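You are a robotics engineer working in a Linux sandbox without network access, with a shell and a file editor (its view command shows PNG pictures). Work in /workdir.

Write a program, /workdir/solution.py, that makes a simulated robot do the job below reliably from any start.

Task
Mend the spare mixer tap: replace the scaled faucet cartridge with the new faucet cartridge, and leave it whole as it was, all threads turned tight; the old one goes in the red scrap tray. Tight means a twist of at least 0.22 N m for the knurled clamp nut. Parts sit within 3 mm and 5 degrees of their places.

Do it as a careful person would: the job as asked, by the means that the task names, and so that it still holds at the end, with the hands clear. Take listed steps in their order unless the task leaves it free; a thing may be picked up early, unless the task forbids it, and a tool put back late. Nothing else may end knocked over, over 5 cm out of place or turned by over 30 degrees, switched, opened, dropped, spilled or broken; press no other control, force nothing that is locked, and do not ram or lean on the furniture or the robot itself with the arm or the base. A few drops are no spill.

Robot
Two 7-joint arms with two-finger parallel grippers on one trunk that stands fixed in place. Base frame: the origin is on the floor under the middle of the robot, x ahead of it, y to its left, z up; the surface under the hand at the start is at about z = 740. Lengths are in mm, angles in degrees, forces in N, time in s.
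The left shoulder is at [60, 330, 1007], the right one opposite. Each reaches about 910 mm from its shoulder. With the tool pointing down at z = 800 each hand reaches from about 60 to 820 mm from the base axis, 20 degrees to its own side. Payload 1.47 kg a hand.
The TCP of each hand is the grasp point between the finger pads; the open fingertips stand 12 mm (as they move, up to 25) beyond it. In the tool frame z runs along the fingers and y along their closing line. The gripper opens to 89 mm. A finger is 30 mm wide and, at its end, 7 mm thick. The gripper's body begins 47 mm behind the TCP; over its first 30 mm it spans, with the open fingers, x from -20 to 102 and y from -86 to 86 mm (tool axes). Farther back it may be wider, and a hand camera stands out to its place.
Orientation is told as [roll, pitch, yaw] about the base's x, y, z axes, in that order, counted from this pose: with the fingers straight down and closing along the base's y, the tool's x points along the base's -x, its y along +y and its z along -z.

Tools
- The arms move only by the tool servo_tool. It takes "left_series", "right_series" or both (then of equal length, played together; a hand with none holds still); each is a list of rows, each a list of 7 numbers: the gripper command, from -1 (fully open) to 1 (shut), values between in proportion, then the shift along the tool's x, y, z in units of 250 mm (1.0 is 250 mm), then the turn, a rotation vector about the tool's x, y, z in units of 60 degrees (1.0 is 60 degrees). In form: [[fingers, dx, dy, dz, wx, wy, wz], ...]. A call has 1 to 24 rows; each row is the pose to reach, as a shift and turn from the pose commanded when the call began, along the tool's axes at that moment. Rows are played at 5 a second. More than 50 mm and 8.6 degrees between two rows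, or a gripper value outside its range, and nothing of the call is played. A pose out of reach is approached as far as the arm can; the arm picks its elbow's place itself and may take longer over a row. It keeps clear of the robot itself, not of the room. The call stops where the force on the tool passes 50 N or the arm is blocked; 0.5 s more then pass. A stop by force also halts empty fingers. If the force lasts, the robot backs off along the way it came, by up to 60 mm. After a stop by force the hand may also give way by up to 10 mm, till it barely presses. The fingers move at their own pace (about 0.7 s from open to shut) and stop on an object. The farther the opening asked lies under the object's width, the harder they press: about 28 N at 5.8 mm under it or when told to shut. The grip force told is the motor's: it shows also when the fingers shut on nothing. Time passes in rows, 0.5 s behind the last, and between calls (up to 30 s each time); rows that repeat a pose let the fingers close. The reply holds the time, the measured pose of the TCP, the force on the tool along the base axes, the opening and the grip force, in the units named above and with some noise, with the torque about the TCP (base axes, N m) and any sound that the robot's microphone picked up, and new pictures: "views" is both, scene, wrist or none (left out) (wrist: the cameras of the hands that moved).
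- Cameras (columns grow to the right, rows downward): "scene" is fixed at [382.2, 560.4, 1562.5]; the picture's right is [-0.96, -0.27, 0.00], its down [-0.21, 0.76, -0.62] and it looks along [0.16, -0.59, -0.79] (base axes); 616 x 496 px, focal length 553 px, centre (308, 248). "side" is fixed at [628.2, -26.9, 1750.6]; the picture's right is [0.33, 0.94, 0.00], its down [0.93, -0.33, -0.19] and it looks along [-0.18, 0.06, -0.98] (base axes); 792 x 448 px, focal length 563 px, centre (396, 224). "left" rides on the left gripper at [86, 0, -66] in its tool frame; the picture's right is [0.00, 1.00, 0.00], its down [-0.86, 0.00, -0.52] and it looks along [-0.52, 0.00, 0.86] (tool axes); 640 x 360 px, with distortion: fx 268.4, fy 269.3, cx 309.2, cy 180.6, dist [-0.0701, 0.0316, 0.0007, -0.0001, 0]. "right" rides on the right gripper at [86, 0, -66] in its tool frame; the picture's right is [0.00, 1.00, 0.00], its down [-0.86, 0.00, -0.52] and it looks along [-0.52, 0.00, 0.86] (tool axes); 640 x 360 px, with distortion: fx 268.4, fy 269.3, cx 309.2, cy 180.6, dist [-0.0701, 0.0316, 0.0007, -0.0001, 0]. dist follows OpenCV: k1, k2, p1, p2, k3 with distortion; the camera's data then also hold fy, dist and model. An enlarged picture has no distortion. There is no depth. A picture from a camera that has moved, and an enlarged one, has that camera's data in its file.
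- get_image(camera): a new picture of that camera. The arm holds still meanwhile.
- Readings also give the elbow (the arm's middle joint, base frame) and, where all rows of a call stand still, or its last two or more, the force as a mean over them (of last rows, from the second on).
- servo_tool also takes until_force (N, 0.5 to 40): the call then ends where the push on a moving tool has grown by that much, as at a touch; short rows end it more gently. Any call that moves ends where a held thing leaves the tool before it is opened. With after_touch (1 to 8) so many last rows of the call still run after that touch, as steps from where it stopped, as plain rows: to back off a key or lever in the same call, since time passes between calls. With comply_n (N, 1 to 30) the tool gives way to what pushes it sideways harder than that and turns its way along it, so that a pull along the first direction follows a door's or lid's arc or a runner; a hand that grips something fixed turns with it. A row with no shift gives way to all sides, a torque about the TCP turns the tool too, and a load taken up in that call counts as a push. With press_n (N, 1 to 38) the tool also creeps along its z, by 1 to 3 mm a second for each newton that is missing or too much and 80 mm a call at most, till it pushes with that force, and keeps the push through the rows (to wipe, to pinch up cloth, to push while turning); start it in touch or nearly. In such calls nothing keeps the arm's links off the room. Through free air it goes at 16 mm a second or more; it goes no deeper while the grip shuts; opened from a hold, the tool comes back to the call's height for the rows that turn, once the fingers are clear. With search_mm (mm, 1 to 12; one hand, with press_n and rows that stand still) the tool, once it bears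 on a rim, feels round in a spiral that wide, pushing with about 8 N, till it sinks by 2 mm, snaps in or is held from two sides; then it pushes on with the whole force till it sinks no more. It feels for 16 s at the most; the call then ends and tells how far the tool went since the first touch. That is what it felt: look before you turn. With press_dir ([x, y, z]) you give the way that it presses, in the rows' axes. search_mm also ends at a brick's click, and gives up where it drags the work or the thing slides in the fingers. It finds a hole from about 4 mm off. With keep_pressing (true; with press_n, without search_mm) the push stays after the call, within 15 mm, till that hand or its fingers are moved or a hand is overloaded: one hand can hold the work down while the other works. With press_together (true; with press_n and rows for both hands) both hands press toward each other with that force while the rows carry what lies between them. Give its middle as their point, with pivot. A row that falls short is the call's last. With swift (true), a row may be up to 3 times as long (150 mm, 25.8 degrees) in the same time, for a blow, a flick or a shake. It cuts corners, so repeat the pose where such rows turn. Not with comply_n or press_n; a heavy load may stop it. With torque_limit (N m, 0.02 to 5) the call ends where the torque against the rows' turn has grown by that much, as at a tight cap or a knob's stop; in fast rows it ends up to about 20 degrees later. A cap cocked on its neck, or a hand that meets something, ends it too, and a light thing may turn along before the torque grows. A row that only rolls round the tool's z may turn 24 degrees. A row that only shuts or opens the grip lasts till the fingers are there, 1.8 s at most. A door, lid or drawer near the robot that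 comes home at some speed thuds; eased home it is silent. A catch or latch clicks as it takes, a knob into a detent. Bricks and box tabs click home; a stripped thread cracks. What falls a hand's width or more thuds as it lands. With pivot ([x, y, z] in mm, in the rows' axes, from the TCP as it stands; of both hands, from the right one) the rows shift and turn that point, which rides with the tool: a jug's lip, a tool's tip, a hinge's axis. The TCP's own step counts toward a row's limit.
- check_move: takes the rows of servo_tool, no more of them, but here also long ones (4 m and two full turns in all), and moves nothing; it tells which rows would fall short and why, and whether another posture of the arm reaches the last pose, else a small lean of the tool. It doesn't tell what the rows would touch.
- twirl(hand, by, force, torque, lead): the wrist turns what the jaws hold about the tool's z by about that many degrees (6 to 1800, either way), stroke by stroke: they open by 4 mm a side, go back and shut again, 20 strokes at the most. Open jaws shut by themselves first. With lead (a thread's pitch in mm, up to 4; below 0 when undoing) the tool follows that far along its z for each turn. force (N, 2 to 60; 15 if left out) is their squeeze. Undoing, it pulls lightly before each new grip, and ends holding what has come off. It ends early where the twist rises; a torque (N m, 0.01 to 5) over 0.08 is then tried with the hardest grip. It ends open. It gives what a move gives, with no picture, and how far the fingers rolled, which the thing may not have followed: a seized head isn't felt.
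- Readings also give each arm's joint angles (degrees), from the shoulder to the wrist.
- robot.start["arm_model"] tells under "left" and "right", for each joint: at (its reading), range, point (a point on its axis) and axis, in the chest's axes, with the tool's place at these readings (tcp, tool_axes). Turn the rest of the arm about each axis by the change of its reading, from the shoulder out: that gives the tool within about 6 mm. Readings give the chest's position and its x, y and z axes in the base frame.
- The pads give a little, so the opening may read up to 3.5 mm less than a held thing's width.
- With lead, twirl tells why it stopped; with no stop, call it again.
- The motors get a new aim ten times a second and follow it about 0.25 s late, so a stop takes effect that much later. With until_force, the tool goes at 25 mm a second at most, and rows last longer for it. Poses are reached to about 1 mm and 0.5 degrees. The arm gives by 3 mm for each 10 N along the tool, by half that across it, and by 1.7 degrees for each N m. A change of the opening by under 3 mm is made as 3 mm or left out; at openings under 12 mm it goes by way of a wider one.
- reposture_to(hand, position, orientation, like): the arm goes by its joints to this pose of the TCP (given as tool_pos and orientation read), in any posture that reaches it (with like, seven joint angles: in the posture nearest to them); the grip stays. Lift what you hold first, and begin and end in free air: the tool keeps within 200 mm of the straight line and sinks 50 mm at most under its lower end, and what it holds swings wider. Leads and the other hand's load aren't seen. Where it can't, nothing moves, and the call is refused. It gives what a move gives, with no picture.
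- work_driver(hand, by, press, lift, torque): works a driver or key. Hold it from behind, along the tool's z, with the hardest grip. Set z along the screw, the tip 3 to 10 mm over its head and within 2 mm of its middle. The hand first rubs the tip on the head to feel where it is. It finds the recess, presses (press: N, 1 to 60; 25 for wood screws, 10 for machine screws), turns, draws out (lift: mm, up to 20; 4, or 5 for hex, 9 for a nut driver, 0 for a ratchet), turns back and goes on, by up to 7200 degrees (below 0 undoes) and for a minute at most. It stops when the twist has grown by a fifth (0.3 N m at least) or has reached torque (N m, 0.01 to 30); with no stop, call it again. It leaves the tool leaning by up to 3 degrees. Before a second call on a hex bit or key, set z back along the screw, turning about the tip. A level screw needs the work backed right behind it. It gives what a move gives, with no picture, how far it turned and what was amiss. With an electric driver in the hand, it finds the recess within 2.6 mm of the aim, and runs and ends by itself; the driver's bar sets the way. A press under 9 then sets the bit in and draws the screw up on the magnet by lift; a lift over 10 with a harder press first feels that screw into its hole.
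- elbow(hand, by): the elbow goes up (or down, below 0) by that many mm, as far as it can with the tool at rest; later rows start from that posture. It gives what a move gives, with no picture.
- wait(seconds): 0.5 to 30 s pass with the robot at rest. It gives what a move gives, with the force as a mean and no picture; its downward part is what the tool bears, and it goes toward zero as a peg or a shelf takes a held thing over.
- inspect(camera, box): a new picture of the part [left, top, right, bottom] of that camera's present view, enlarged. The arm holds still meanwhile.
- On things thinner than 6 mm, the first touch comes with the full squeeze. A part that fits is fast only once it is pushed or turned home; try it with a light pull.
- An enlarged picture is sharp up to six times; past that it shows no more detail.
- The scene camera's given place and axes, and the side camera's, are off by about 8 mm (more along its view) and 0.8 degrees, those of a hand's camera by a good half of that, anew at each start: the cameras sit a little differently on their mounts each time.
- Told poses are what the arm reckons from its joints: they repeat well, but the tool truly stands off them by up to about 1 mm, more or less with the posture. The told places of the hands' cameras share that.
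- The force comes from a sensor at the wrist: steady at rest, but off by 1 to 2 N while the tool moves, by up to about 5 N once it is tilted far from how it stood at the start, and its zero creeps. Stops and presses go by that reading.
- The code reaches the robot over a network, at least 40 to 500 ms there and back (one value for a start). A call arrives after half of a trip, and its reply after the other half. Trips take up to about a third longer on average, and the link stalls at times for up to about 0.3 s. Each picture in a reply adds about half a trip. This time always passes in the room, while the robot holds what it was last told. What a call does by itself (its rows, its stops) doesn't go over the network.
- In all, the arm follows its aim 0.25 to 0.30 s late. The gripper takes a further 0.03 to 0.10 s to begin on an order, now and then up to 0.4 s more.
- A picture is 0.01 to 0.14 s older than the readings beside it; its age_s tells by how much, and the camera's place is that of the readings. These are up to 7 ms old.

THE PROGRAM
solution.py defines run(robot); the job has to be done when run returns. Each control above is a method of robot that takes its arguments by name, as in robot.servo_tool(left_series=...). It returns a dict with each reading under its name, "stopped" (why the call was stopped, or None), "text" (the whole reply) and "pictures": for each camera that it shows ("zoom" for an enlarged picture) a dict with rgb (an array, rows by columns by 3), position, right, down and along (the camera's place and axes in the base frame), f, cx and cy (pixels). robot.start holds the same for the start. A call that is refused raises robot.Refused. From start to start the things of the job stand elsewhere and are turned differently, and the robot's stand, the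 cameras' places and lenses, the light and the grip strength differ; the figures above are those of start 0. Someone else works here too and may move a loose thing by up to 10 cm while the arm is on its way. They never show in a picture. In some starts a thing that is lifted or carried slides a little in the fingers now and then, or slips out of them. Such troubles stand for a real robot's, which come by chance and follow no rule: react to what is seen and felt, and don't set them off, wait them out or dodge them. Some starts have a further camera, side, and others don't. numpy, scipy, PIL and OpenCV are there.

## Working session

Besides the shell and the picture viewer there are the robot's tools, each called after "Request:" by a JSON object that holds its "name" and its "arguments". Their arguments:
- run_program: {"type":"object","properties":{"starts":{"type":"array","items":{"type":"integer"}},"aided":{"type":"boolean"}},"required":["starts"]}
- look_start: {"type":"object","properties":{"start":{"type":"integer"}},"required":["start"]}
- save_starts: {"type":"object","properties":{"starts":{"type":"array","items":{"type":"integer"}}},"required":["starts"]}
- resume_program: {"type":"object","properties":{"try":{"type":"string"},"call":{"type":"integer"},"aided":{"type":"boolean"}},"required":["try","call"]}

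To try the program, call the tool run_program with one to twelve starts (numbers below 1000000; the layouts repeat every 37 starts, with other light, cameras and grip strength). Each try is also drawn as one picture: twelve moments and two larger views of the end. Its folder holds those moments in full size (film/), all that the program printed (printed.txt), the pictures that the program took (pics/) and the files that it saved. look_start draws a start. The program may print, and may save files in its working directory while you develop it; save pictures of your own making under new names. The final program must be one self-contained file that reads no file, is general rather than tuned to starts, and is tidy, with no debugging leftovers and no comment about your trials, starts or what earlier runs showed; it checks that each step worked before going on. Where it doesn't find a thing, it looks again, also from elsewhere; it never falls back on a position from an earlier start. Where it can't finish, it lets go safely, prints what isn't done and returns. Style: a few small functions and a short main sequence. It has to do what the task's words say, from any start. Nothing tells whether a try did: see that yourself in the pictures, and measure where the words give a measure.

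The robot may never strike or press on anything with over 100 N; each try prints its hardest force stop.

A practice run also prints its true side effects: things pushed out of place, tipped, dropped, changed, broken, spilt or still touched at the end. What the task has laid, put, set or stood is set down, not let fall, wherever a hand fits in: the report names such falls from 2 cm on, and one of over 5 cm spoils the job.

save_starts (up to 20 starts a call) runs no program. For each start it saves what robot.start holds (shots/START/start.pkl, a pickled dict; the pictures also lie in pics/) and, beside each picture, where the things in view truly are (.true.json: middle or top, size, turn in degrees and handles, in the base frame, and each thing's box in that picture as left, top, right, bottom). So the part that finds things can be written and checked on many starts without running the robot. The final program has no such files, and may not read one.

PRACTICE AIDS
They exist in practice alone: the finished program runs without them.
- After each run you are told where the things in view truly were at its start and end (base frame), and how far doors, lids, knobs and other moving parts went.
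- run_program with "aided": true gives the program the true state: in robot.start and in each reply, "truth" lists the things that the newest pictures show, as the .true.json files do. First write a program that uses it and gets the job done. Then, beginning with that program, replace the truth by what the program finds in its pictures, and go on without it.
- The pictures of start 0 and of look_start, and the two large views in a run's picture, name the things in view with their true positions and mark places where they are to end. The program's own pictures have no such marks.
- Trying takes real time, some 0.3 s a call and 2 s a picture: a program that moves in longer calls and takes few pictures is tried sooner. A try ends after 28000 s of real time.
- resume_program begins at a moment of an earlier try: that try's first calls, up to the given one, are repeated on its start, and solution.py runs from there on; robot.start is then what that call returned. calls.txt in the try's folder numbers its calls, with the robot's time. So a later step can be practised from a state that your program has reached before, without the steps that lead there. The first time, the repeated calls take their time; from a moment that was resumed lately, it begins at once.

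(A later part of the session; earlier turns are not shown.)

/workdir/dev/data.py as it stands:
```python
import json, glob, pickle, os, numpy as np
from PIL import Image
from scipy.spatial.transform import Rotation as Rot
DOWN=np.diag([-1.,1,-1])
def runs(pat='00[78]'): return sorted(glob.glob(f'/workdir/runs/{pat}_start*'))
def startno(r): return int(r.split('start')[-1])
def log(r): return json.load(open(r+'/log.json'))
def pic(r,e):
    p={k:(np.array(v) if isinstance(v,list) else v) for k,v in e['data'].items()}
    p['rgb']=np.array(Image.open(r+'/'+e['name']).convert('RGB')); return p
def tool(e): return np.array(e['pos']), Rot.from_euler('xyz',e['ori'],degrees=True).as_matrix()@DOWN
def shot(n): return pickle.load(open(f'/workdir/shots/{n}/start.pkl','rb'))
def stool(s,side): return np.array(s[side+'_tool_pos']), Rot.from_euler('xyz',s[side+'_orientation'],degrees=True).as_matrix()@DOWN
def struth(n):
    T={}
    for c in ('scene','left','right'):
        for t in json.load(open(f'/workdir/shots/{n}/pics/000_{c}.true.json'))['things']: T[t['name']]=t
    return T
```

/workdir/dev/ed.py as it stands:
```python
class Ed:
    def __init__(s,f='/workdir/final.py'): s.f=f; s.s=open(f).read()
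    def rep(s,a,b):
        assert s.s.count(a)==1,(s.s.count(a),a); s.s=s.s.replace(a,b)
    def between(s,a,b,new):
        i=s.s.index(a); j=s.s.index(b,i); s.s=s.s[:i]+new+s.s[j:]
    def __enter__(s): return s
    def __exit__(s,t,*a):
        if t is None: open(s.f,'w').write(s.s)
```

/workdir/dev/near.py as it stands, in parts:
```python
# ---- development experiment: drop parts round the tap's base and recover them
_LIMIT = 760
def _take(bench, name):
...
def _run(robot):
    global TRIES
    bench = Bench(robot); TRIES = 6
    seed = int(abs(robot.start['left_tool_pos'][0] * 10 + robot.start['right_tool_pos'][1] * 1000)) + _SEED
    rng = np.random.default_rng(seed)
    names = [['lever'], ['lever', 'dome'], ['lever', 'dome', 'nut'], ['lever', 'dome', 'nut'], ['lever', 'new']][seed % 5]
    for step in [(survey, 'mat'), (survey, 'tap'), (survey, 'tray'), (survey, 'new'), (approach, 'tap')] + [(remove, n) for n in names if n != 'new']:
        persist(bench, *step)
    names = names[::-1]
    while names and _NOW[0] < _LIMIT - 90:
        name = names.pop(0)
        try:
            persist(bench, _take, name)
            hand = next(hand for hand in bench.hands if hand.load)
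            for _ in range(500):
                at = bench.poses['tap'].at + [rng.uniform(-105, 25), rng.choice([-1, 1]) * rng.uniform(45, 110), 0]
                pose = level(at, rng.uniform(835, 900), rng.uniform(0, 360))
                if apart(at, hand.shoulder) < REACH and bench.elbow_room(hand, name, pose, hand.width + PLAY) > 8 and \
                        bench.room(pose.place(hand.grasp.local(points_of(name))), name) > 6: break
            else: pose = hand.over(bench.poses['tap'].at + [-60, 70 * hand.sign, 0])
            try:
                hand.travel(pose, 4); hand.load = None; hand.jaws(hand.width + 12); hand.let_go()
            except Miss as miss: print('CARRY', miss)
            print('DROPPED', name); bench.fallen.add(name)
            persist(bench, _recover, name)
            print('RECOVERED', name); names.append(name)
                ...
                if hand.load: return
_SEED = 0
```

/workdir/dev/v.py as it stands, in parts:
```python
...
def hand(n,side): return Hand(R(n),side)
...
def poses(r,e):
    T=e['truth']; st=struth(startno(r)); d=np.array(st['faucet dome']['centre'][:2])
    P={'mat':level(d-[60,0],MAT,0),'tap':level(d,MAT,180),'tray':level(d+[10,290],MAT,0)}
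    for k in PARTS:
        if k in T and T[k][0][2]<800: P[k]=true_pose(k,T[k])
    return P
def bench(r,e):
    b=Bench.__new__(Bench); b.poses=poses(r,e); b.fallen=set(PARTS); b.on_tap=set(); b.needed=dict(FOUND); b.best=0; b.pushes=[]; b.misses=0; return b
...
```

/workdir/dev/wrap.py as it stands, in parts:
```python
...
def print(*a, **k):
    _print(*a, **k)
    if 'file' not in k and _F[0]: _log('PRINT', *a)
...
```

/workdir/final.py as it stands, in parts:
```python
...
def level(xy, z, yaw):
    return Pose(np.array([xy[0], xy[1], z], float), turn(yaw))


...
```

```bash
cd /workdir/dev && python - <<'EOF'
from ed import Ed
with Ed('/workdir/dev/near.py') as e:
    e.rep("TRIES = 6","TRIES = 8")
    e.rep("names = [['lever'], ['lever', 'dome'], ['lever', 'dome', 'nut'], ['lever', 'dome', 'nut'], ['lever', 'new']][seed % 5]",
          "names = [['lever', 'new'], ['lever', 'dome'], ['lever', 'dome', 'nut'], ['new', 'lever', 'dome'], ['lever', 'dome', 'nut', 'old'], ['dome', 'lever']][seed % 6]\n    count = seed // 6")
    e.rep("[(remove, n) for n in names if n != 'new']","[(remove, n) for n in ('lever', 'dome', 'nut', 'old') if n in names]")
    e.rep("""            for _ in range(500):
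                at = bench.poses['tap'].at + [rng.uniform(-105, 25), rng.choice([-1, 1]) * rng.uniform(45, 110), 0]
                pose = level(at, rng.uniform(835, 900), rng.uniform(0, 360))
""","""            count += 1
            for k in range(800):
                at = bench.poses['tap'].at + [rng.uniform(-105, 25), rng.choice([-1, 1]) * rng.uniform(45, 110), 0]
                pose = level(at, rng.uniform(835, 900), rng.uniform(0, 360))
                if count % 2 and k < 300:
                    at = bench.poses['tap'].at + [rng.uniform(-160, 60), -rng.uniform(405, 445) if hand.sign < 0 else rng.uniform(402, 415), 0]
                    pose = level(at, rng.uniform(775, 830) + hand.grasp.at[2], rng.uniform(0, 360))
""")
    e.rep("_LIMIT = 760","_LIMIT = 740")
    e.rep("_SEED = 0","_SEED = 7")
EOF
cd /workdir && cat final.py dev/wrap.py dev/near.py > solution.py && cp final.py dev/final_run019.py && cd dev && cat simw.py && python - <<'EOF'
import sys; sys.path.insert(0,'/workdir/dev')
from data import *
for n in range(20):
    s=shot(n); seed=int(abs(s['left_tool_pos'][0]*10+s['right_tool_pos'][1]*1000))+7
    print(n,seed%6,(seed//6)%2,struth(n)['faucet dome']['centre'][:2],end=' | ')
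EOF
OMP_NUM_THREADS=1 timeout 500 python simw.py 2 2>&1 | tail -40
```

```text
import sys,os
from sim import *
import importlib.util
sp=importlib.util.spec_from_file_location('m','/workdir/solution.py'); m=importlib.util.module_from_spec(sp); sp.loader.exec_module(m)
os.makedirs('/tmp/mock',exist_ok=True); os.chdir('/tmp/mock'); r=Sim(int(sys.argv[1]),eval(sys.argv[2]) if len(sys.argv)>2 else ()); r.start['truth']=list(struth(int(sys.argv[1])).values()); Sim.show=len(sys.argv)>3; m.run(r)
0 2 0 [558.0, -20.0] | 1 2 0 [558.0, -170.0] | 2 1 1 [608.0, -120.0] | 3 5 0 [658.0, -170.0] | 4 3 0 [658.0, -70.0] | 5 5 0 [608.0, -120.0] | 6 3 0 [658.0, 30.0] | 7 1 0 [608.0, -120.0] | 8 5 1 [608.0, -20.0] | 9 3 1 [608.0, -170.0] | 10 2 1 [658.0, 30.0] | 11 3 0 [608.0, -170.0] | 12 5 0 [558.0, -170.0] | 13 2 1 [708.0, -120.0] | 14 4 0 [658.0, -70.0] | 15 5 1 [558.0, -70.0] | 16 3 1 [608.0, -120.0] | 17 0 0 [608.0, 30.0] | 18 4 0 [658.0, -170.0] | 19 0 0 [658.0, 30.0] | DROPPED dome
_recover dome: it had to be pushed clear
_recover dome: it is not where it was
_recover dome: it is not where it was
_recover dome: it is not where it was
_recover dome: it had to be pushed clear
_recover dome: it is not where it was
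_recover dome: it had to be pushed clear
_recover dome: it is not where it was
FAILED dome 8 tries have failed
DROPPED lever
_recover lever: cannot see the lever
_recover lever: it is not on the tap
_recover lever: it is not where it was
_recover lever: it is not where it was
_recover lever: it is not where it was
_recover lever: it is not where it was
_recover lever: it is not where it was
_recover lever: it is not where it was
FAILED lever 8 tries have failed
time 466.89999999999105
```

Request:
{"name": "run_program", "arguments": {"starts": [0,1,2,3,4,5,7,9,12,14,17,18], "aided": true}}

```text
start 0: the program ran to its end; ended at 676 s after 377 calls; force stops 0; side effects: none; picture: runs/019_start0/film.png
truly, at the start (base frame, mm): new faucet cartridge middle [450.0, -236.0, 784.0], turned 171.0 degrees; faucet dome middle [558.0, -20.0, 869.0], turned -90.0 degrees; spare faucet lever middle [524.0, -20.0, 906.0], turned -90.0 degrees; scrap top [568.0, 270.0, 752.0], turned -90.0 degrees; spare mixer tap middle [523.0, -20.0, 807.0], turned -90.0 degrees; faucet board middle [498.0, -20.0, 744.0], turned -90.0 degrees
truly, at the end (base frame, mm): new faucet cartridge middle [450.0, -236.0, 784.0], turned 171.0 degrees; knurled clamp nut middle [506.0, -520.0, 748.0], turned 2.0 degrees; faucet dome middle [584.0, -233.0, 764.0], turned -80.0 degrees; spare faucet lever middle [508.0, -333.0, 760.0], turned -28.0 degrees; scaled faucet cartridge middle [559.0, -20.0, 868.0], turned -89.0 degrees; scrap top [568.0, 270.0, 752.0], turned -90.0 degrees; spare mixer tap middle [523.0, -20.0, 807.0], turned -90.0 degrees; red scrap tray middle [568.0, 270.0, 760.0], turned -90.0 degrees; faucet board middle [498.0, -20.0, 744.0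], turned -90.0 degrees; blue guest towel middle [699.0, -652.0, 762.0], its own corners [[775.0, -749.0, 743.0], [679.0, -686.0, 743.0], [566.0, -689.0, 774.0], [756.0, -504.0, 747.0]], 30% lying open
DROPPED nut
_recover nut: cannot see the nut
_recover nut: it is not on the tap
_recover nut: cannot see the nut
_recover nut: it is not on the tap
_recover nut: cannot see the nut
_recover nut: it is not on the tap
_recover nut: cannot see the nut
_recover nut: it is not on the tap
FAILED nut 8 tries have failed
DROPPED dome
_recover dome: it had to be pushed clear
_recover dome: it had to be pushed clear
_recover dome: it had to be pushed clear
RECOVERED dome
DROPPED lever
RECOVERED lever
time 675.7

start 1: the program ran to its end; ended at 743 s after 406 calls; force stops 0; side effects: none; picture: runs/019_start1/film.png
truly, at the start (base frame, mm): new faucet cartridge middle [576.0, -382.0, 784.0], turned 80.0 degrees; faucet dome middle [558.0, -170.0, 869.0], turned -90.0 degrees; spare faucet lever middle [524.0, -170.0, 906.0], turned -90.0 degrees; scrap top [568.0, 120.0, 752.0], turned -90.0 degrees; spare mixer tap middle [523.0, -170.0, 807.0], turned -90.0 degrees; faucet board middle [498.0, -170.0, 744.0], turned -90.0 degrees; red scrap tray middle [568.0, 120.0, 760.0], turned -90.0 degrees
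truly, at the end (base frame, mm): new faucet cartridge middle [576.0, -382.0, 784.0], turned 80.0 degrees; faucet dome middle [578.0, -600.0, 756.0], turned -11.0 degrees; spare faucet lever middle [554.0, -496.0, 757.0], turned 45.0 degrees; scaled faucet cartridge middle [560.0, -170.0, 868.0], turned -90.0 degrees; scrap top [568.0, 120.0, 752.0], turned -90.0 degrees; spare mixer tap middle [523.0, -170.0, 807.0], turned -90.0 degrees; faucet board middle [498.0, -170.0, 744.0], turned -90.0 degrees; faucet leaflet middle [798.0, -128.0, 873.0], turned -88.0 degrees
DROPPED nut
RECOVERED nut
DROPPED dome
_recover dome: it is not between the fingers
RECOVERED dome
DROPPED lever
RECOVERED lever
DROPPED nut
_recover nut: the grip is not right
RECOVERED nut
_take dome: it is not where it was
DROPPED dome
_recover dome: cannot see the dome
_recover dome: it is not on the tap
_recover dome: cannot see the dome
_recover dome: it is not on the tap
   ~~~~~~~~~~~~~~~^^^^^^^^^^^^^^^^^^^^^^^^^^^^^^^^^^^^^^^^^^^^^^
  File "solution.py", line 536, in travel
    self.move(top, 6)
    ~~~~~~~~~^^^^^^^^
  File "solution.py", line 492, in move
    if self.play(rows + rows[-1:]):
       ~~~~~~~~~^^^^^^^^^^^^^^^^^^
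  File "solution.py", line 422, in play
    reply = self.robot.servo_tool(**{self.side + '_series': series}, **options)
  File "solution.py", line 1186, in call
    if _NOW[0] > _LIMIT: raise TimeoutError('development time limit')
                         ^^^^^^^^^^^^^^^^^^^^^^^^^^^^^^^^^^^^^^^^^^^^
TimeoutError: development time limit

time 743.0

start 2: the program ran to its end; ended at 741 s after 348 calls; force stops 0; side effects: none; picture: runs/019_start2/film.png
truly, at the start (base frame, mm): new faucet cartridge middle [568.0, -290.0, 784.0], turned -109.0 degrees; faucet dome middle [608.0, -120.0, 869.0], turned -90.0 degrees; spare faucet lever middle [574.0, -120.0, 906.0], turned -90.0 degrees; scrap top [618.0, 170.0, 752.0], turned -90.0 degrees; spare mixer tap middle [573.0, -120.0, 807.0], turned -90.0 degrees; faucet board middle [548.0, -120.0, 744.0], turned -90.0 degrees
truly, at the end (base frame, mm): new faucet cartridge middle [568.0, -290.0, 784.0], turned -109.0 degrees; knurled clamp nut middle [608.0, -120.0, 863.0], turned -90.0 degrees; faucet dome middle [616.0, -385.0, 764.0], turned -122.0 degrees; spare faucet lever middle [583.0, -621.0, 752.0], turned 120.0 degrees; scaled faucet cartridge middle [609.0, -120.0, 868.0], turned -90.0 degrees; scrap top [618.0, 170.0, 752.0], turned -90.0 degrees; blue guest towel middle [749.0, -752.0, 762.0], its own corners [[825.0, -849.0, 743.0], [729.0, -786.0, 743.0], [616.0, -789.0, 774.0], [806.0, -604.0, 747.0]], 30% lying open
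DROPPED dome
_recover dome: the fingers are empty
RECOVERED dome
DROPPED lever
RECOVERED lever
DROPPED dome
_recover dome: it is not between the fingers
RECOVERED dome
DROPPED lever
_recover lever: cannot see the lever
_recover lever: it is not on the tap
_recover lever: cannot see the lever
_recover lever: it is not on the tap
_recover lever: cannot see the lever
_recover lever: it is not on the tap
"solution.py", line 619, in locate
    if not self.look(name, at):
           ~~~~~~~~~^^^^^^^^^^
  File "solution.py", line 608, in look
    return self.spot([self.eye.view()], name)
                      ~~~~~~~~~~~~~^^
  File "solution.py", line 385, in view
    reply = reply or self.robot.get_image(camera=self.side)
                     ~~~~~~~~~~~~~~~~~~~~^^^^^^^^^^^^^^^^^^
  File "solution.py", line 1186, in call
    if _NOW[0] > _LIMIT: raise TimeoutError('development time limit')
                         ^^^^^^^^^^^^^^^^^^^^^^^^^^^^^^^^^^^^^^^^^^^^
TimeoutError: development time limit

time 740.9

start 3: the program ran to its end; ended at 729 s after 366 calls; force stops 0; side effects: none; picture: runs/019_start3/film.png
truly, at the start (base frame, mm): new faucet cartridge middle [541.0, -392.0, 784.0], turned 2.0 degrees; faucet dome middle [658.0, -170.0, 869.0], turned -90.0 degrees; spare faucet lever middle [624.0, -170.0, 906.0], turned -90.0 degrees; scrap top [668.0, 120.0, 752.0], turned -90.0 degrees
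truly, at the end (base frame, mm): new faucet cartridge middle [541.0, -392.0, 784.0], turned 2.0 degrees; knurled clamp nut middle [658.0, -170.0, 863.0], turned -90.0 degrees; faucet dome middle [614.0, -587.0, 756.0], turned 1.0 degrees; spare faucet lever middle [752.0, -444.0, 758.0], turned 55.0 degrees; scaled faucet cartridge middle [659.0, -170.0, 868.0], turned -90.0 degrees; scrap top [668.0, 120.0, 752.0], turned -90.0 degrees; spare mixer tap middle [623.0, -170.0, 807.0], turned -90.0 degrees; faucet board middle [598.0, -170.0, 744.0], turned -90.0 degrees; faucet leaflet middle [921.0, -151.0, 873.0], turned -79.0 degrees; red scrap tray middle [668.0, 120.0, 760.0], turned -90.0 degrees; lavender guest soap middle [867.0, 180.0, 759.0], turned -86.0 degrees
remove lever: the fingers are empty
_take lever: it had to be pushed clear
_take lever: it had to be pushed clear
_take lever: there is no room to take it
_take lever: there is no room to take it
_take lever: there is no room to take it
_take lever: there is no room to take it
_take lever: there is no room to take it
_take lever: there is no room to take it
FAILED lever 8 tries have failed
DROPPED dome
RECOVERED dome
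DROPPED dome
_recover dome: it is not between the fingers
RECOVERED dome
DROPPED dome
_recover dome: cannot see the dome
_recover dome: it is not on the tap
_recover dome: cannot see the dome
_recover dome: it is not on the tap
_recover dome: cannot see the dome
_recover dome: it is not on the tap
_recover dome: cannot see the dome
_recover dome: it is not on the tap
FAILED dome 8 tries have failed
time 728.8

start 4: the program ran to its end; ended at 741 s after 435 calls; force stops 0; side effects: none; picture: runs/019_start4/film.png
truly, at the start (base frame, mm): new faucet cartridge middle [576.0, -243.0, 784.0], turned 130.0 degrees; faucet dome middle [658.0, -70.0, 869.0], turned -90.0 degrees; spare faucet lever middle [624.0, -70.0, 906.0], turned -90.0 degrees; scrap top [668.0, 220.0, 752.0], turned -90.0 degrees; spare mixer tap middle [623.0, -70.0, 807.0], turned -90.0 degrees; faucet board middle [598.0, -70.0, 744.0], turned -90.0 degrees
truly, at the end (base frame, mm): new faucet cartridge middle [592.0, -499.0, 759.0], turned -83.0 degrees; knurled clamp nut middle [676.0, -72.0, 863.0], turned -92.0 degrees; faucet dome middle [724.0, -517.0, 756.0], turned -131.0 degrees; spare faucet lever middle [587.0, -386.0, 760.0], turned 147.0 degrees; scaled faucet cartridge middle [678.0, -72.0, 868.0], turned -92.0 degrees; scrap top [668.0, 220.0, 752.0], turned -90.0 degrees; spare mixer tap middle [641.0, -71.0, 807.0], turned -92.0 degrees; faucet board middle [598.0, -70.0, 744.0], turned -90.0 degrees; faucet leaflet middle [945.0, 2.0, 873.0], turned -93.0 degrees; red scrap tray middle [668.0, 220.0, 760.0], turned -90.0 degrees
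CARRY the fingers are empty
DROPPED dome
_recover dome: cannot see the dome
_recover dome: it is not on the tap
_recover dome: cannot see the dome
_recover dome: it is not on the tap
_recover dome: cannot see the dome
_recover dome: it is not on the tap
_recover dome: cannot see the dome
_recover dome: it is not on the tap
FAILED dome 8 tries have failed
DROPPED lever
RECOVERED lever
DROPPED new
_recover new: cannot see the new
_recover new: it does not come off
_recover new: it does not come off
_recover new: it does not come off
_recover new: the fingers are empty
_recover new: it does not come off
   ~~~~~~~~~~~^^^^^^^
  File "solution.py", line 470, in stroke
    return self.play(np.outer(np.arange(1, count + 1) / count, [0, 0, rise, 0, 0, by]), **options)
           ~~~~~~~~~^^^^^^^^^^^^^^^^^^^^^^^^^^^^^^^^^^^^^^^^^^^^^^^^^^^^^^^^^^^^^^^^^^^^^^^^^^^^^^
  File "solution.py", line 422, in play
    reply = self.robot.servo_tool(**{self.side + '_series': series}, **options)
  File "solution.py", line 1186, in call
    if _NOW[0] > _LIMIT: raise TimeoutError('development time limit')
                         ^^^^^^^^^^^^^^^^^^^^^^^^^^^^^^^^^^^^^^^^^^^^
TimeoutError: development time limit

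time 741.0

start 5: the program ran to its end; ended at 741 s after 421 calls; force stops 0; side effects: fr dome is still touched; picture: runs/019_start5/film.png
truly, at the start (base frame, mm): new faucet cartridge middle [622.0, -323.0, 784.0], turned 134.0 degrees; faucet dome middle [608.0, -120.0, 869.0], turned -90.0 degrees; spare faucet lever middle [574.0, -120.0, 906.0], turned -90.0 degrees; scrap top [618.0, 170.0, 752.0], turned -90.0 degrees
truly, at the end (base frame, mm): new faucet cartridge middle [622.0, -323.0, 784.0], turned 134.0 degrees; knurled clamp nut middle [608.0, -120.0, 863.0], turned -90.0 degrees; faucet dome middle [540.0, -441.0, 765.0], turned 47.0 degrees; spare faucet lever middle [499.0, -343.0, 760.0], turned 142.0 degrees; scaled faucet cartridge middle [610.0, -120.0, 868.0], turned -90.0 degrees; scrap top [618.0, 170.0, 752.0], turned -90.0 degrees; faucet board middle [548.0, -120.0, 744.0], turned -90.0 degrees; spare mixer tap middle [573.0, -120.0, 807.0], turned -90.0 degrees; blue guest towel middle [749.0, -752.0, 762.0], its own corners [[825.0, -849.0, 743.0], [729.0, -786.0, 743.0], [616.0, -789.0, 774.0], [806.0, -604.0, 747.0]], 30% lying open
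CARRY the fingers are empty
DROPPED lever
RECOVERED lever
DROPPED dome
_recover dome: it had to be pushed clear
RECOVERED dome
DROPPED lever
RECOVERED lever
DROPPED dome
_recover dome: cannot see the dome
_recover dome: it is not on the tap
_recover dome: it is not where it was
_recover dome: it is not where it was
_recover dome: it had to be pushed clear
_recover dome: the fingers are empty
RECOVERED dome
DROPPED lever
RECOVERED lever
DROPPED dome
_recover dome: it had to be pushed clear
_recover dome: it had to be pushed clear
_recover dome: it had to be pushed clear
, in let_go
    self.open_for(self.width)
    ~~~~~~~~~~~~~^^^^^^^^^^^^
  File "solution.py", line 437, in open_for
    self.jaws(width + PLAY)
    ~~~~~~~~~^^^^^^^^^^^^^^
  File "solution.py", line 433, in jaws
    self.play([[0] * 6])
    ~~~~~~~~~^^^^^^^^^^^
  File "solution.py", line 422, in play
    reply = self.robot.servo_tool(**{self.side + '_series': series}, **options)
  File "solution.py", line 1186, in call
    if _NOW[0] > _LIMIT: raise TimeoutError('development time limit')
                         ^^^^^^^^^^^^^^^^^^^^^^^^^^^^^^^^^^^^^^^^^^^^
TimeoutError: development time limit

time 740.9

start 7: the program ran to its end; ended at 601 s after 336 calls; force stops 0; side effects: fr dome on the floor; picture: runs/019_start7/film.png
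truly, at the start (base frame, mm): new faucet cartridge middle [497.0, -329.0, 784.0], turned -36.0 degrees; faucet dome middle [608.0, -120.0, 869.0], turned -90.0 degrees; spare faucet lever middle [574.0, -120.0, 906.0], turned -90.0 degrees; scrap top [618.0, 170.0, 752.0], turned -90.0 degrees; spare mixer tap middle [573.0, -120.0, 807.0], turned -90.0 degrees; faucet board middle [548.0, -120.0, 744.0], turned -90.0 degrees
truly, at the end (base frame, mm): new faucet cartridge middle [497.0, -329.0, 784.0], turned -36.0 degrees; knurled clamp nut middle [608.0, -120.0, 863.0], turned -90.0 degrees; faucet dome middle [356.0, -175.0, 16.0], turned 145.0 degrees; spare faucet lever middle [507.0, -546.0, 752.0], turned -74.0 degrees; scaled faucet cartridge middle [609.0, -120.0, 868.0], turned -90.0 degrees; scrap top [618.0, 170.0, 752.0], turned -90.0 degrees; blue guest towel middle [749.0, -752.0, 762.0], its own corners [[825.0, -849.0, 743.0], [729.0, -786.0, 743.0], [616.0, -789.0, 774.0], [806.0, -604.0, 747.0]], 30% lying open; faucet board middle [548.0, -120.0, 744.0], turned -90.0 degrees
DROPPED dome
_recover dome: cannot see the dome
_recover dome: it is not on the tap
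_recover dome: the fingers are empty
_recover dome: cannot see the dome
_recover dome: it is not on the tap
_recover dome: there is no room to take it
_recover dome: there is no room to take it
_recover dome: there is no room to take it
FAILED dome 8 tries have failed
DROPPED lever
_recover lever: it is not between the fingers
_recover lever: the fingers are empty
RECOVERED lever
DROPPED lever
_recover lever: the fingers are empty
_recover lever: the grip is not right
_recover lever: the grip is not right
_recover lever: the grip is not right
_recover lever: the grip is not right
_recover lever: it is not where it was
_recover lever: it is not where it was
_recover lever: it is not where it was
FAILED lever 8 tries have failed
time 600.7

start 9: the program ran to its end; ended at 741 s after 374 calls; force stops 0; side effects: none; picture: runs/019_start9/film.png
truly, at the start (base frame, mm): new faucet cartridge middle [581.0, -323.0, 784.0], turned 101.0 degrees; faucet dome middle [608.0, -170.0, 869.0], turned -90.0 degrees; spare faucet lever middle [574.0, -170.0, 906.0], turned -90.0 degrees; scrap top [618.0, 120.0, 752.0], turned -90.0 degrees; spare mixer tap middle [573.0, -170.0, 807.0], turned -90.0 degrees; faucet board middle [548.0, -170.0, 744.0], turned -90.0 degrees
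truly, at the end (base frame, mm): new faucet cartridge middle [652.0, -17.0, 764.0], turned -89.0 degrees; faucet dome middle [603.0, -112.0, 797.0], turned -110.0 degrees; spare faucet lever middle [538.0, -435.0, 760.0], turned -21.0 degrees; scrap top [620.0, 55.0, 752.0], turned -89.0 degrees; red scrap tray middle [620.0, 55.0, 760.0], turned -89.0 degrees; spare mixer tap middle [573.0, -170.0, 807.0], turned -90.0 degrees; faucet board middle [548.0, -170.0, 744.0], turned -90.0 degrees; lavender guest soap middle [817.0, 180.0, 759.0], turned -86.0 degrees; faucet leaflet middle [858.0, -211.0, 873.0], turned -99.0 degrees; lavender guest soap middle [883.0, 180.0, 759.0], turned -93.0 degrees; bamboo drain grid middle [850.0, 278.0, 759.0], turned -2.0 degrees; soap board middle [963.0, 230.0, 744.0], turned -90.0 degrees; china soap dish middle [975.0, 230.0, 758.0], turned -90.0 degrees
DROPPED dome
_recover dome: cannot see the dome
_recover dome: it is not on the tap
_recover dome: cannot see the dome
_recover dome: it is not on the tap
_recover dome: cannot see the dome
_recover dome: it is not on the tap
_recover dome: cannot see the dome
_recover dome: it is not on the tap
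FAILED dome 8 tries have failed
DROPPED lever
_recover lever: cannot see the lever
_recover lever: it is not on the tap
RECOVERED lever
DROPPED new
_recover new: it is not where it was
_recover new: it had to be pushed clear
^
  File "solution.py", line 1240, in _take
    bench.locate(name); pick_up(bench, bench.eye, name)
                        ~~~~~~~^^^^^^^^^^^^^^^^^^^^^^^^
  File "solution.py", line 835, in pick_up
    view = hand.view()
  File "solution.py", line 385, in view
    reply = reply or self.robot.get_image(camera=self.side)
                     ~~~~~~~~~~~~~~~~~~~~^^^^^^^^^^^^^^^^^^
  File "solution.py", line 1186, in call
    if _NOW[0] > _LIMIT: raise TimeoutError('development time limit')
                         ^^^^^^^^^^^^^^^^^^^^^^^^^^^^^^^^^^^^^^^^^^^^
TimeoutError: development time limit

time 741.0

start 12: the program ran to its end; ended at 670 s after 329 calls; force stops 3, the hardest at 60 N; side effects: none; picture: runs/019_start12/film.png
truly, at the start (base frame, mm): new faucet cartridge middle [605.0, -345.0, 784.0], turned 24.0 degrees; faucet dome middle [558.0, -170.0, 869.0], turned -90.0 degrees; spare faucet lever middle [524.0, -170.0, 906.0], turned -90.0 degrees; scrap top [568.0, 120.0, 752.0], turned -90.0 degrees; spare mixer tap middle [523.0, -170.0, 807.0], turned -90.0 degrees; faucet board middle [498.0, -170.0, 744.0], turned -90.0 degrees
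truly, at the end (base frame, mm): new faucet cartridge middle [604.0, -345.0, 784.0], turned 25.0 degrees; knurled clamp nut middle [558.0, -170.0, 863.0], turned -90.0 degrees; faucet dome middle [494.0, -492.0, 764.0], turned 9.0 degrees; spare faucet lever middle [509.0, -346.0, 760.0], turned -35.0 degrees; scrap top [568.0, 120.0, 752.0], turned -90.0 degrees; spare mixer tap middle [523.0, -170.0, 807.0], turned -90.0 degrees; faucet board middle [498.0, -170.0, 744.0], turned -90.0 degrees; faucet leaflet middle [830.0, -129.0, 873.0], turned -88.0 degrees
DROPPED lever
RECOVERED lever
DROPPED dome
_recover dome: it had to be pushed clear
RECOVERED dome
CARRY the hand met something
DROPPED lever
RECOVERED lever
DROPPED dome
RECOVERED dome
CARRY the hand met something
DROPPED lever
RECOVERED lever
DROPPED dome
_recover dome: cannot see the dome
_recover dome: it is not on the tap
RECOVERED dome
CARRY the hand met something
DROPPED lever
RECOVERED lever
time 669.3

start 14: the program ran to its end; ended at 741 s after 353 calls; force stops 0; side effects: none; picture: runs/019_start14/film.png
truly, at the start (base frame, mm): new faucet cartridge middle [653.0, -223.0, 784.0], turned 9.0 degrees; faucet dome middle [658.0, -70.0, 869.0], turned -90.0 degrees; spare faucet lever middle [624.0, -70.0, 906.0], turned -90.0 degrees; scrap top [668.0, 220.0, 752.0], turned -90.0 degrees; faucet board middle [598.0, -70.0, 744.0], turned -90.0 degrees; spare mixer tap middle [623.0, -70.0, 807.0], turned -90.0 degrees
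truly, at the end (base frame, mm): new faucet cartridge middle [653.0, -223.0, 784.0], turned 9.0 degrees; knurled clamp nut middle [543.0, 108.0, 756.0], turned 117.0 degrees; faucet dome middle [546.0, -253.0, 764.0], turned 100.0 degrees; spare faucet lever middle [576.0, -140.0, 777.0], turned -127.0 degrees; scaled faucet cartridge middle [683.0, -310.0, 784.0], turned -29.0 degrees; scrap top [668.0, 220.0, 752.0], turned -90.0 degrees; spare mixer tap middle [623.0, -70.0, 807.0], turned -90.0 degrees; faucet board middle [598.0, -70.0, 744.0], turned -90.0 degrees; faucet leaflet middle [921.0, -89.0, 873.0], turned -98.0 degrees
DROPPED old
_recover old: cannot see the old
_recover old: it is not on the tap
RECOVERED old
_take nut: it is not where it was
DROPPED nut
RECOVERED nut
DROPPED dome
RECOVERED dome
DROPPED lever
_recover lever: it had to be pushed clear
_recover lever: cannot see the lever
_recover lever: it is not on the tap
_recover lever: it had to be pushed clear
   ~~~~~~~~~~~~~~~^^^^^^^^^^^^^^^^^^^^^^^^^^^^^^^^^^^^^^^^^^^^^^
  File "solution.py", line 536, in travel
    self.move(top, 6)
    ~~~~~~~~~^^^^^^^^
  File "solution.py", line 492, in move
    if self.play(rows + rows[-1:]):
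       ~~~~~~~~~^^^^^^^^^^^^^^^^^^
  File "solution.py", line 422, in play
    reply = self.robot.servo_tool(**{self.side + '_series': series}, **options)
  File "solution.py", line 1186, in call
    if _NOW[0] > _LIMIT: raise TimeoutError('development time limit')
                         ^^^^^^^^^^^^^^^^^^^^^^^^^^^^^^^^^^^^^^^^^^^^
TimeoutError: development time limit

time 740.9

start 17: the program ran to its end; ended at 536 s after 230 calls; force stops 0; side effects: none; picture: runs/019_start17/film.png
truly, at the start (base frame, mm): new faucet cartridge middle [668.0, -120.0, 784.0], turned 22.0 degrees; faucet dome middle [608.0, 30.0, 869.0], turned -90.0 degrees; spare faucet lever middle [574.0, 30.0, 906.0], turned -90.0 degrees; scrap top [618.0, 320.0, 752.0], turned -90.0 degrees
truly, at the end (base frame, mm): new faucet cartridge middle [500.0, -377.0, 758.0], turned 89.0 degrees; knurled clamp nut middle [608.0, 30.0, 863.0], turned -90.0 degrees; faucet dome middle [608.0, 30.0, 869.0], turned -90.0 degrees; spare faucet lever middle [555.0, -64.0, 772.0], turned 8.0 degrees; scaled faucet cartridge middle [609.0, 30.0, 868.0], turned -90.0 degrees; scrap top [618.0, 320.0, 752.0], turned -90.0 degrees; spare mixer tap middle [573.0, 30.0, 807.0], turned -90.0 degrees; faucet board middle [548.0, 30.0, 744.0], turned -90.0 degrees; faucet leaflet middle [881.0, 88.0, 873.0], turned -74.0 degrees; red scrap tray middle [618.0, 320.0, 760.0], turned -90.0 degrees
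DROPPED new
_recover new: the grip is not right
_recover new: the grip is not right
_recover new: the grip is not right
_recover new: the grip is not right
_recover new: it had to be pushed clear
_recover new: the fingers met something
_recover new: it had to be pushed clear
_recover new: the fingers met something
FAILED new 8 tries have failed
DROPPED lever
_recover lever: it had to be pushed clear
_recover lever: it had to be pushed clear
_recover lever: it had to be pushed clear
_recover lever: it had to be pushed clear
_recover lever: it had to be pushed clear
_recover lever: it had to be pushed clear
_recover lever: it had to be pushed clear
_recover lever: it had to be pushed clear
FAILED lever 8 tries have failed
time 535.7

start 18: the program ran to its end; ended at 744 s after 379 calls; force stops 0; side effects: fr dome on the floor; picture: runs/019_start18/film.png
truly, at the start (base frame, mm): new faucet cartridge middle [728.0, -337.0, 784.0], turned -179.0 degrees; faucet dome middle [658.0, -170.0, 869.0], turned -90.0 degrees; spare faucet lever middle [624.0, -170.0, 906.0], turned -90.0 degrees; scrap top [668.0, 120.0, 752.0], turned -90.0 degrees
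truly, at the end (base frame, mm): new faucet cartridge middle [728.0, -337.0, 784.0], turned -179.0 degrees; knurled clamp nut middle [670.0, -487.0, 756.0], turned 106.0 degrees; faucet dome middle [771.0, 6.0, 16.0], turned -119.0 degrees; spare faucet lever middle [588.0, -366.0, 757.0], turned -125.0 degrees; scaled faucet cartridge middle [601.0, 16.0, 765.0], turned 96.0 degrees; scrap top [668.0, 120.0, 752.0], turned -90.0 degrees; spare mixer tap middle [623.0, -170.0, 807.0], turned -90.0 degrees; faucet board middle [598.0, -170.0, 744.0], turned -90.0 degrees; faucet leaflet middle [940.0, -109.0, 873.0], turned -93.0 degrees; red scrap tray middle [668.0, 120.0, 760.0], turned -90.0 degrees; lavender guest soap middle [867.0, 180.0, 759.0], turned -86.0 degrees
DROPPED old
RECOVERED old
_take nut: it is not where it was
DROPPED nut
RECOVERED nut
DROPPED dome
_recover dome: cannot see the dome
_recover dome: it is not on the tap
_recover dome: cannot see the dome
_recover dome: it is not on the tap
_recover dome: cannot see the dome
_recover dome: it is not on the tap
_recover dome: cannot see the dome
_recover dome: it is not on the tap
FAILED dome 8 tries have failed
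time 744.0
```

```bash
cd /workdir && cp final.py solution.py && for n in 0 1 2 3 4; do echo "=========== $n"; python dev/ev.py 019_start$n | cut -c1-420; done
```

```text
=========== 0
183 T:lever(7,-312,9)y-120t19 s2(38,-329,6)y150u0.9s0.87 T:dome(-112,187,16)y22t0 s4(-112,189,0)y-68u1.0s0.69 T:dome(-113,187,16)y22t0 T:nut(8,-192,8)y14t0 s6(8,-190,0)y-107u1.0s0.76 s7(8,-190,0)y-107u1.0s0.76 GT(8,-190,25)y163l-0 v8(7,-191,0)y-107u1.0 F(7,-191,26) v9(6,-191,0)y-107u1.0 T:nut(-53,-498,0)y3t180
   == DROPPED nut
238 x x x x x s15(-53,-493,8)y0u-1.0s0.57 x x x x x x x x
   == _recover nut: cannot see the nut
254 
   == _recover nut: it is not on the tap
313 x x x x s29(-54,-493,8)y0u-1.0s0.57 x x x x s34(-53,-496,8)y0u-1.0s0.41 x x x x x
   == _recover nut: cannot see the nut
325 
   == _recover nut: it is not on the tap
385 x x x x s45(-54,-494,8)y0u-1.0s0.56 x x x x s50(-53,-496,8)y0u-1.0s0.41 x x x x x
   == _recover nut: cannot see the nut
397 
   == _recover nut: it is not on the tap
452 x x x x s61(-54,-494,8)y0u-1.0s0.57 x x x x s66(-53,-496,8)y0u-1.0s0.41 x x x x x
   == _recover nut: cannot see the nut
463 
   == _recover nut: it is not on the tap
463 
   == FAILED nut 8 tries have failed
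491 s73(-112,189,0)y-68u1.0s0.70 GT(-112,189,24)y-158l-0 v74(-113,188,0)y-68u1.0 F(-113,188,24) v75(-113,188,0)y-68u1.0 T:dome(-53,-75,38)y172t0
   == DROPPED dome
520 s76(-53,-74,20)y0u1.0s0.61 P(-5,-60,64) T:dome(-104,-99,28)y172t32 P(-74,-79,64) T:dome(-105,-96,28)y171t29 P(-66,-77,64)
   == _recover dome: it had to be pushed clear
550 s77(-105,-99,0)y0u1.0s0.57 s78(-103,-98,33)y0u-1.0s0.50 P(-137,-63,30) T:dome(-75,-108,30)y-163t40 P(-114,-87,31)! P(-120,-80,30)
   == _recover dome: it had to be pushed clear
582 s79(-71,-125,27)y91u0.0s0.53 s80(-70,-124,27)y103u0.0s0.55 P(-108,-81,51) T:dome(-39,-131,16)y-150t0 P(-69,-118,51)! P(-75,-113,51)
   == _recover dome: it had to be pushed clear
620 s81(-40,-128,0)y91u1.0s0.53 s82(-40,-129,0)y91u1.0s0.67 GF(-40,-137,28)y91l-20 v83(-38,-132,0)y91u1.0 F(-38,-140,28) T:dome(26,-213,16)y-80t0 s84(26,-212,0)y160u1.0s0.62
   == RECOVERED dome
644 s85(37,-330,6)y149u0.9s0.87 GT(30,-325,31)y149l20 v86(35,-329,6)y149u0.9 F(28,-325,31) v87(40,-332,6)y150u0.9 T:lever(-41,-468,53)y35t1 T:nut(-52,-500,0)y2t180 T:lever(-67,-453,4)y-40t177
   == DROPPED lever
675 s88(-88,-478,19)y-129u-1.0s0.65 s89(-88,-478,19)y-130u-1.0s0.64 GF(-88,-478,34)y140l0 v90(-90,-475,19)y-132u-1.0 F(-90,-475,34) T:lever(-50,-313,12)y-28t177 s91(-64,-342,27)y-117u-1.0s0.68
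   == RECOVERED lever

=========== 1
199 T:lever(-69,-322,9)y-142t19 s2(-47,-354,6)y128u0.9s0.88 T:dome(-67,-184,16)y-34t0 s4(-67,-188,0)y-123u1.0s0.69 T:nut(-107,177,8)y48t0 s6(-105,175,0)y-79u1.0s0.88 s7(-105,175,0)y-79u1.0s0.88 GT(-105,175,25)y-169l-0 v8(-107,176,0)y-79u1.0 F(-107,177,25) v9(-109,177,0)y-79u1.0 T:nut(-20,-432,0)y-142t0
   == DROPPED nut
238 s10(-21,-436,-8)y0u1.0s0.78 GF(-21,-436,17)y120l-0 v11(-21,-432,-8)y0u1.0 F(-21,-433,16) T:nut(-106,178,8)y14t0 s12(-105,175,0)y161u1.0s0.87
   == RECOVERED nut
266 s13(-67,-188,0)y-123u1.0s0.69 GT(-67,-188,24)y147l-0 v14(-66,-186,0)y-123u1.0 F(-65,-186,25) v15(-67,-184,0)y-123u1.0 T:dome(10,-171,26)y141t131
   == DROPPED dome
300 x s17(1,-182,27)y60u0.0s0.55 x s19(12,-169,0)y52u1.0s0.55 x s21(14,-185,27)y93u0.0s0.51 s22(14,-183,27)y93u0.0s0.48 GT(14,-177,40)y-87l-0 v23(13,-174,27)y97u0.0 F(13,-168,40) x
   == _recover dome: it is not between the fingers
335 s25(12,-179,27)y103u0.0s0.49 GT(11,-173,40)y-77l-0 v26(12,-172,27)y95u0.0 F(11,-166,40) x T:dome(-97,-201,16)y-8t180 s28(-97,-205,33)y0u-1.0s0.73
   == RECOVERED dome
362 s29(-48,-353,6)y128u0.9s0.88 GT(-54,-346,31)y128l20 v30(-46,-353,6)y128u0.9 F(-51,-346,31) v31(-47,-352,6)y128u0.9 T:lever(-173,-413,1)y-100t20
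   == DROPPED lever
399 s32(-140,-423,-2)y168u0.9s0.66 GF(-149,-421,23)y-12l-20 v33(-136,-422,-2)y168u0.9 F(-144,-420,25)! T:lever(-4,-327,9)y45t20 s34(-32,-304,6)y-43u0.9s0.66
   == RECOVERED lever
438 s35(-104,176,0)y161u1.0s0.89 GT(-104,176,25)y-169l-0 v36(-107,177,0)y161u1.0 F(-107,177,25) v37(-108,177,0)y161u1.0 T:nut(-105,-90,20)y-177t34
   == DROPPED nut
469 s38(-107,-94,36)y0u-1.0s0.74 GT(-107,-94,45)y-90l-0 v39(-106,-92,36)y0u-1.0 FLIP GT(-106,-92,45)y-90l-0 v40(-106,-94,20)y180u1.0 F(-106,-94,45) v41(-104,-95,20)y180u1.0 T:nut(-107,-87,20)y-178t34 T:lever(-4,-326,9)y45t20
   == _recover nut: the grip is not right
513 s42(-104,-93,16)y0u-1.0s0.82 GF(-111,-97,28)y-150l20 v43(-97,-81,16)y0u-1.0 F(-104,-85,28) T:nut(-108,177,8)y161t0 s44(-106,175,0)y0u1.0s0.88
   == RECOVERED nut
521 s45(-97,-205,33)y0u-1.0s0.72 GT(-97,-205,34)y139l-0 T:dome(-157,-267,16)y-5t180 x
   == _take dome: it is not where it was
561 s47(-158,-272,33)y0u-1.0s0.65 s48(-158,-271,33)y0u-1.0s0.71 GT(-158,-271,34)y135l-0 v49(-156,-270,33)y0u-1.0 F(-156,-270,34) v50(-156,-269,33)y0u-1.0 T:dome(20,-430,8)y-11t180
   == DROPPED dome
633 x x x s54(11,-421,19)y-24u0.0s0.50 x s56(2,-418,19)y-12u0.0s0.70 x x s59(4,-419,19)y4u0.0s0.72 x x x x x x x
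   == _recover dome: cannot see the dome
648 
   == _recover dome: it is not on the tap
718 x x s70(10,-429,19)y60u0.0s0.73 x x x s74(11,-422,19)y-30u0.0s0.51 x x x x x x x x
   == _recover dome: cannot see the dome
732 
   == _recover dome: it is not on the tap
x x s86(24,-438,-8)y0u1.0s0.74
=========== 2
115 T:lever(-93,-321,9)y-135t19 s2(-67,-348,6)y136u0.9s0.87 T:dome(28,-304,16)y-40t0 s4(28,-305,0)y-129u1.0s0.63 s5(28,-305,0)y-129u1.0s0.63 GT(28,-305,24)y141l-0 v6(30,-305,0)y-129u1.0 F(29,-304,25) v7(28,-303,0)y-129u1.0 T:dome(-85,71,38)y54t0
   == DROPPED dome
143 s8(-84,70,20)y0u1.0s0.57 GT(-84,70,44)y90l-0 v9(-85,68,20)y0u1.0 F(-84,68,44) v10(-84,67,20)y0u1.0 T:dome(-13,164,16)y-169t0
   == _recover dome: the fingers are empty
195 x s12(-13,163,0)y0u1.0s0.51 s13(-10,163,0)y0u1.0s0.65 GT(-10,163,24)y180l-0 v14(-12,163,0)y0u1.0 F(-12,163,25) v15(-14,164,0)y0u1.0 T:dome(28,-304,16)y-118t0 s16(28,-306,0)y51u1.0s0.63
   == RECOVERED dome
222 s17(-67,-347,6)y136u0.9s0.87 GT(-73,-341,31)y136l20 v18(-66,-347,6)y136u0.9 F(-72,-341,31) v19(-66,-347,6)y136u0.9 T:lever(-77,-420,1)y-89t20
   == DROPPED lever
260 s20(-41,-422,-2)y180u0.9s0.80 GF(-50,-422,23)y-0l-20 v21(-36,-425,-2)y180u0.9 F(-45,-425,25)! T:lever(-70,-330,9)y41t20 s22(-93,-304,6)y-49u0.9s0.63
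   == RECOVERED lever
298 s23(28,-306,0)y51u1.0s0.64 GT(28,-306,24)y141l-0 v24(29,-305,0)y51u1.0 F(30,-305,24) v25(28,-303,0)y51u1.0 T:dome(-20,161,16)y-174t180
   == DROPPED dome
320 s26(-19,160,33)y0u-1.0s0.69 s27(-18,159,33)y0u-1.0s0.66 GT(-18,159,34)y180l-0 v28(-15,160,33)y0u-1.0 F(-15,159,34) x
   == _recover dome: it is not between the fingers
363 s30(-19,159,33)y0u-1.0s0.67 GT(-19,159,34)y180l-0 v31(-15,159,33)y0u-1.0 F(-15,160,35) x T:dome(8,-265,16)y-122t180 s33(9,-267,33)y0u-1.0s0.71
   == RECOVERED dome
390 s34(-93,-302,6)y-50u0.9s0.65 GT(-87,-309,31)y130l-20 v35(-92,-302,6)y-50u0.9 F(-87,-309,31) v36(-92,-302,6)y-50u0.9 T:lever(-25,-501,4)y120t177
   == DROPPED lever
483 x x x s40(5,-478,19)y28u-1.0s0.71 x x x s44(2,-478,19)y34u-1.0s0.82 x x x x x x x
   == _recover lever: cannot see the lever
499 
   == _recover lever: it is not on the tap
594 x x x s56(3,-478,19)y33u-1.0s0.82 x x s59(6,-479,19)y27u-1.0s0.71 x x x x x x x x
   == _recover lever: cannot see the lever
606 
   == _recover lever: it is not on the tap
703 x x x s72(4,-479,19)y32u-1.0s0.82 x x s75(6,-477,19)y30u-1.0s0.65 x x x x x x x x
   == _recover lever: cannot see the lever
716 
   == _recover lever: it is not on the tap
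x x x s88(2,-478,19)y34u-1.0s0.82
=========== 3
34 T:lever(90,-276,11)y60t167
   == remove lever: the fingers are empty
105 s2(122,-295,-2)y148u0.9s0.79 s3(124,-295,-2)y150u0.9s0.82 T:dome(-7,-323,16)y-46t0 s5(-7,-323,0)y-135u1.0s0.67 s6(124,-294,-2)y150u0.9s0.81 T:lever(91,-277,11)y60t167 P(112,-294,50)! P(114,-293,49) T:lever(91,-274,10)y55t172
   == _take lever: it had to be pushed clear
132 T:lever(92,-274,10)y55t167 s7(123,-296,-2)y144u0.9s0.83 T:lever(93,-274,10)y56t167 P(112,-294,49)! T:lever(94,-275,10)y57t168 P(113,-295,49) T:lever(94,-274,10)y55t168
   == _take lever: it had to be pushed clear
141 s8(125,-296,-2)y144u0.9s0.84
   == _take lever: there is no room to take it
141 s9(125,-296,-2)y144u0.9s0.84
   == _take lever: there is no room to take it
141 s10(125,-296,-2)y144u0.9s0.84
   == _take lever: there is no room to take it
141 s11(125,-296,-2)y144u0.9s0.84
   == _take lever: there is no room to take it
141 s12(125,-296,-2)y144u0.9s0.84
   == _take lever: there is no room to take it
141 s13(125,-296,-2)y144u0.9s0.84
   == _take lever: there is no room to take it
141 
   == FAILED lever 8 tries have failed
185 s14(-7,-323,0)y-135u1.0s0.68 GT(-7,-323,24)y135l-0 v15(-5,-323,0)y-135u1.0 F(-4,-322,25) v16(-6,-321,0)y-135u1.0 T:dome(-68,-429,8)y-133t0
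   == DROPPED dome
221 s17(-68,-428,-8)y0u1.0s0.51 GF(-68,-428,16)y135l-0 v18(-70,-427,-8)y0u1.0 F(-70,-427,17) T:dome(-7,-322,16)y-45t0 s19(-8,-322,0)y90u1.0s0.67
   == RECOVERED dome
252 s20(-7,-322,0)y90u1.0s0.67 GT(-7,-322,24)y135l-0 v21(-5,-322,0)y90u1.0 F(-6,-321,24) v22(-7,-320,0)y90u1.0 T:dome(7,-117,25)y31t143
   == DROPPED dome
276 x x s25(14,-137,27)y117u0.0s0.56 s26(10,-139,27)y101u0.0s0.49 GT(8,-133,40)y-79l-0 v27(12,-141,27)y94u0.0 F(11,-135,40) x
   == _recover dome: it is not between the fingers
317 s29(8,-141,27)y94u0.0s0.49 GT(8,-135,40)y-86l-0 v30(13,-140,27)y99u0.0 F(12,-134,40) x T:dome(-12,-338,16)y-105t180 s32(-10,-338,33)y0u-1.0s0.66 s33(-12,-337,33)y0u-1.0s0.73
   == RECOVERED dome
352 s34(-12,-337,33)y0u-1.0s0.73 GT(-12,-337,34)y109l-0 v35(-10,-338,33)y0u-1.0 F(-10,-338,34) v36(-11,-334,33)y0u-1.0 T:dome(-44,-417,8)y1t180
   == DROPPED dome
426 x x x s40(-44,-414,25)y0u-1.0s0.59 x s42(-48,-413,25)y0u-1.0s0.81 x x s45(-44,-415,25)y0u-1.0s0.65 x x x x x x x
   == _recover dome: cannot see the dome
443 
   == _recover dome: it is not on the tap
523 x x x s57(-44,-415,25)y0u-1.0s0.78 x s59(-44,-413,25)y0u-1.0s0.59 x x x x x x x x x
   == _recover dome: cannot see the dome
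536 
   == _recover dome: it is not on the tap
617 x x x s73(-44,-414,25)y0u-1.0s0.75 x s75(-44,-414,25)y0u-1.0s0.59 x x x x x x x x x
   == _recover dome: cannot see the dome
632 
   == _recover dome: it is not on the tap
713 x x x s89(-46,-415,25)y0u-1.0s0.77 x s91(-44,-414,25)y0u-1.0s0.58 x x x x x x x x x
   == _recover dome: cannot see the dome
728 
   == _recover dome: it is not on the tap
728 
   == FAILED dome 8 tries have failed

=========== 4
103 T:lever(-131,-313,9)y-128t19 s2(-100,-335,6)y142u0.9s0.86 T:dome(12,-297,16)y-33t0 s4(14,-298,0)y-123u1.0s0.62 s5(14,-298,0)y-123u1.0s0.61 GT(14,-298,24)y147l-0 v6(14,-297,0)y-123u1.0 F(14,-298,24) v7(11,-296,0)y-123u1.0 T:dome(65,-446,9)y-131t176
   == CARRY the fingers are empty
103 
   == DROPPED dome
163 T:dome(66,-447,8)y-131t180 x x s10(40,-437,19)y-19u0.0s0.57 x x s13(49,-439,19)y-5u0.0s0.69 x x s16(48,-438,19)y-5u0.0s0.55 x x x x x x x
   == _recover dome: cannot see the dome
177 
   == _recover dome: it is not on the tap
251 x x s27(53,-421,19)y-64u0.0s0.68 x x x x x x x x x x s38(66,-449,19)y-176u0.0s0.49 x
   == _recover dome: cannot see the dome
261 
   == _recover dome: it is not on the tap
340 x x s43(52,-438,19)y60u0.0s0.62 x x s46(62,-448,-8)y45u1.0s0.45 x x x x x x x x x
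   == _recover dome: cannot see the dome
351 
   == _recover dome: it is not on the tap
436 x x s59(52,-421,19)y-64u0.0s0.70 x x s62(56,-426,19)y-166u0.0s0.44 x x x x x x x x s71(68,-449,19)y176u0.0s0.47 x
   == _recover dome: cannot see the dome
447 
   == _recover dome: it is not on the tap
447 
   == FAILED dome 8 tries have failed
473 s74(-100,-334,6)y142u0.9s0.85 GT(-107,-329,31)y142l20 v75(-101,-334,6)y142u0.9 F(-107,-329,31) v76(-102,-335,6)y142u0.9 T:lever(-20,-160,12)y-136t177
   == DROPPED lever
516 s77(-41,-133,27)y134u-1.0s0.81 s78(-42,-133,27)y134u-1.0s0.78 GT(-42,-133,42)y-136l-0 v79(-39,-132,27)y130u-1.0 F(-38,-133,41)! v80(-40,-133,27)y132u-1.0 T:lever(-71,-316,12)y147t177 s81(-49,-287,27)y56u-1.0s0.69
   == RECOVERED lever
549 s82(-79,-171,0)y0u1.0s0.62 GT(-79,-171,78)y130l-0 v84(-80,-170,0)y-140u1.0 F(-79,-171,77) v85(-81,-169,0)y-140u1.0 T:new(-66,-429,11)y-83t90
   == DROPPED new
598 x s87(-45,-409,10)y-85u0.0s0.41 x x x x x x x x x x x x
   == _recover new: cannot see the new
631 
   == _recover new: it does not come off
662 
   == _recover new: it does not come off
688 
   == _recover new: it does not come off
712 
   == _recover new: the fingers are empty
739 
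   == _recover new: it does not come off
```

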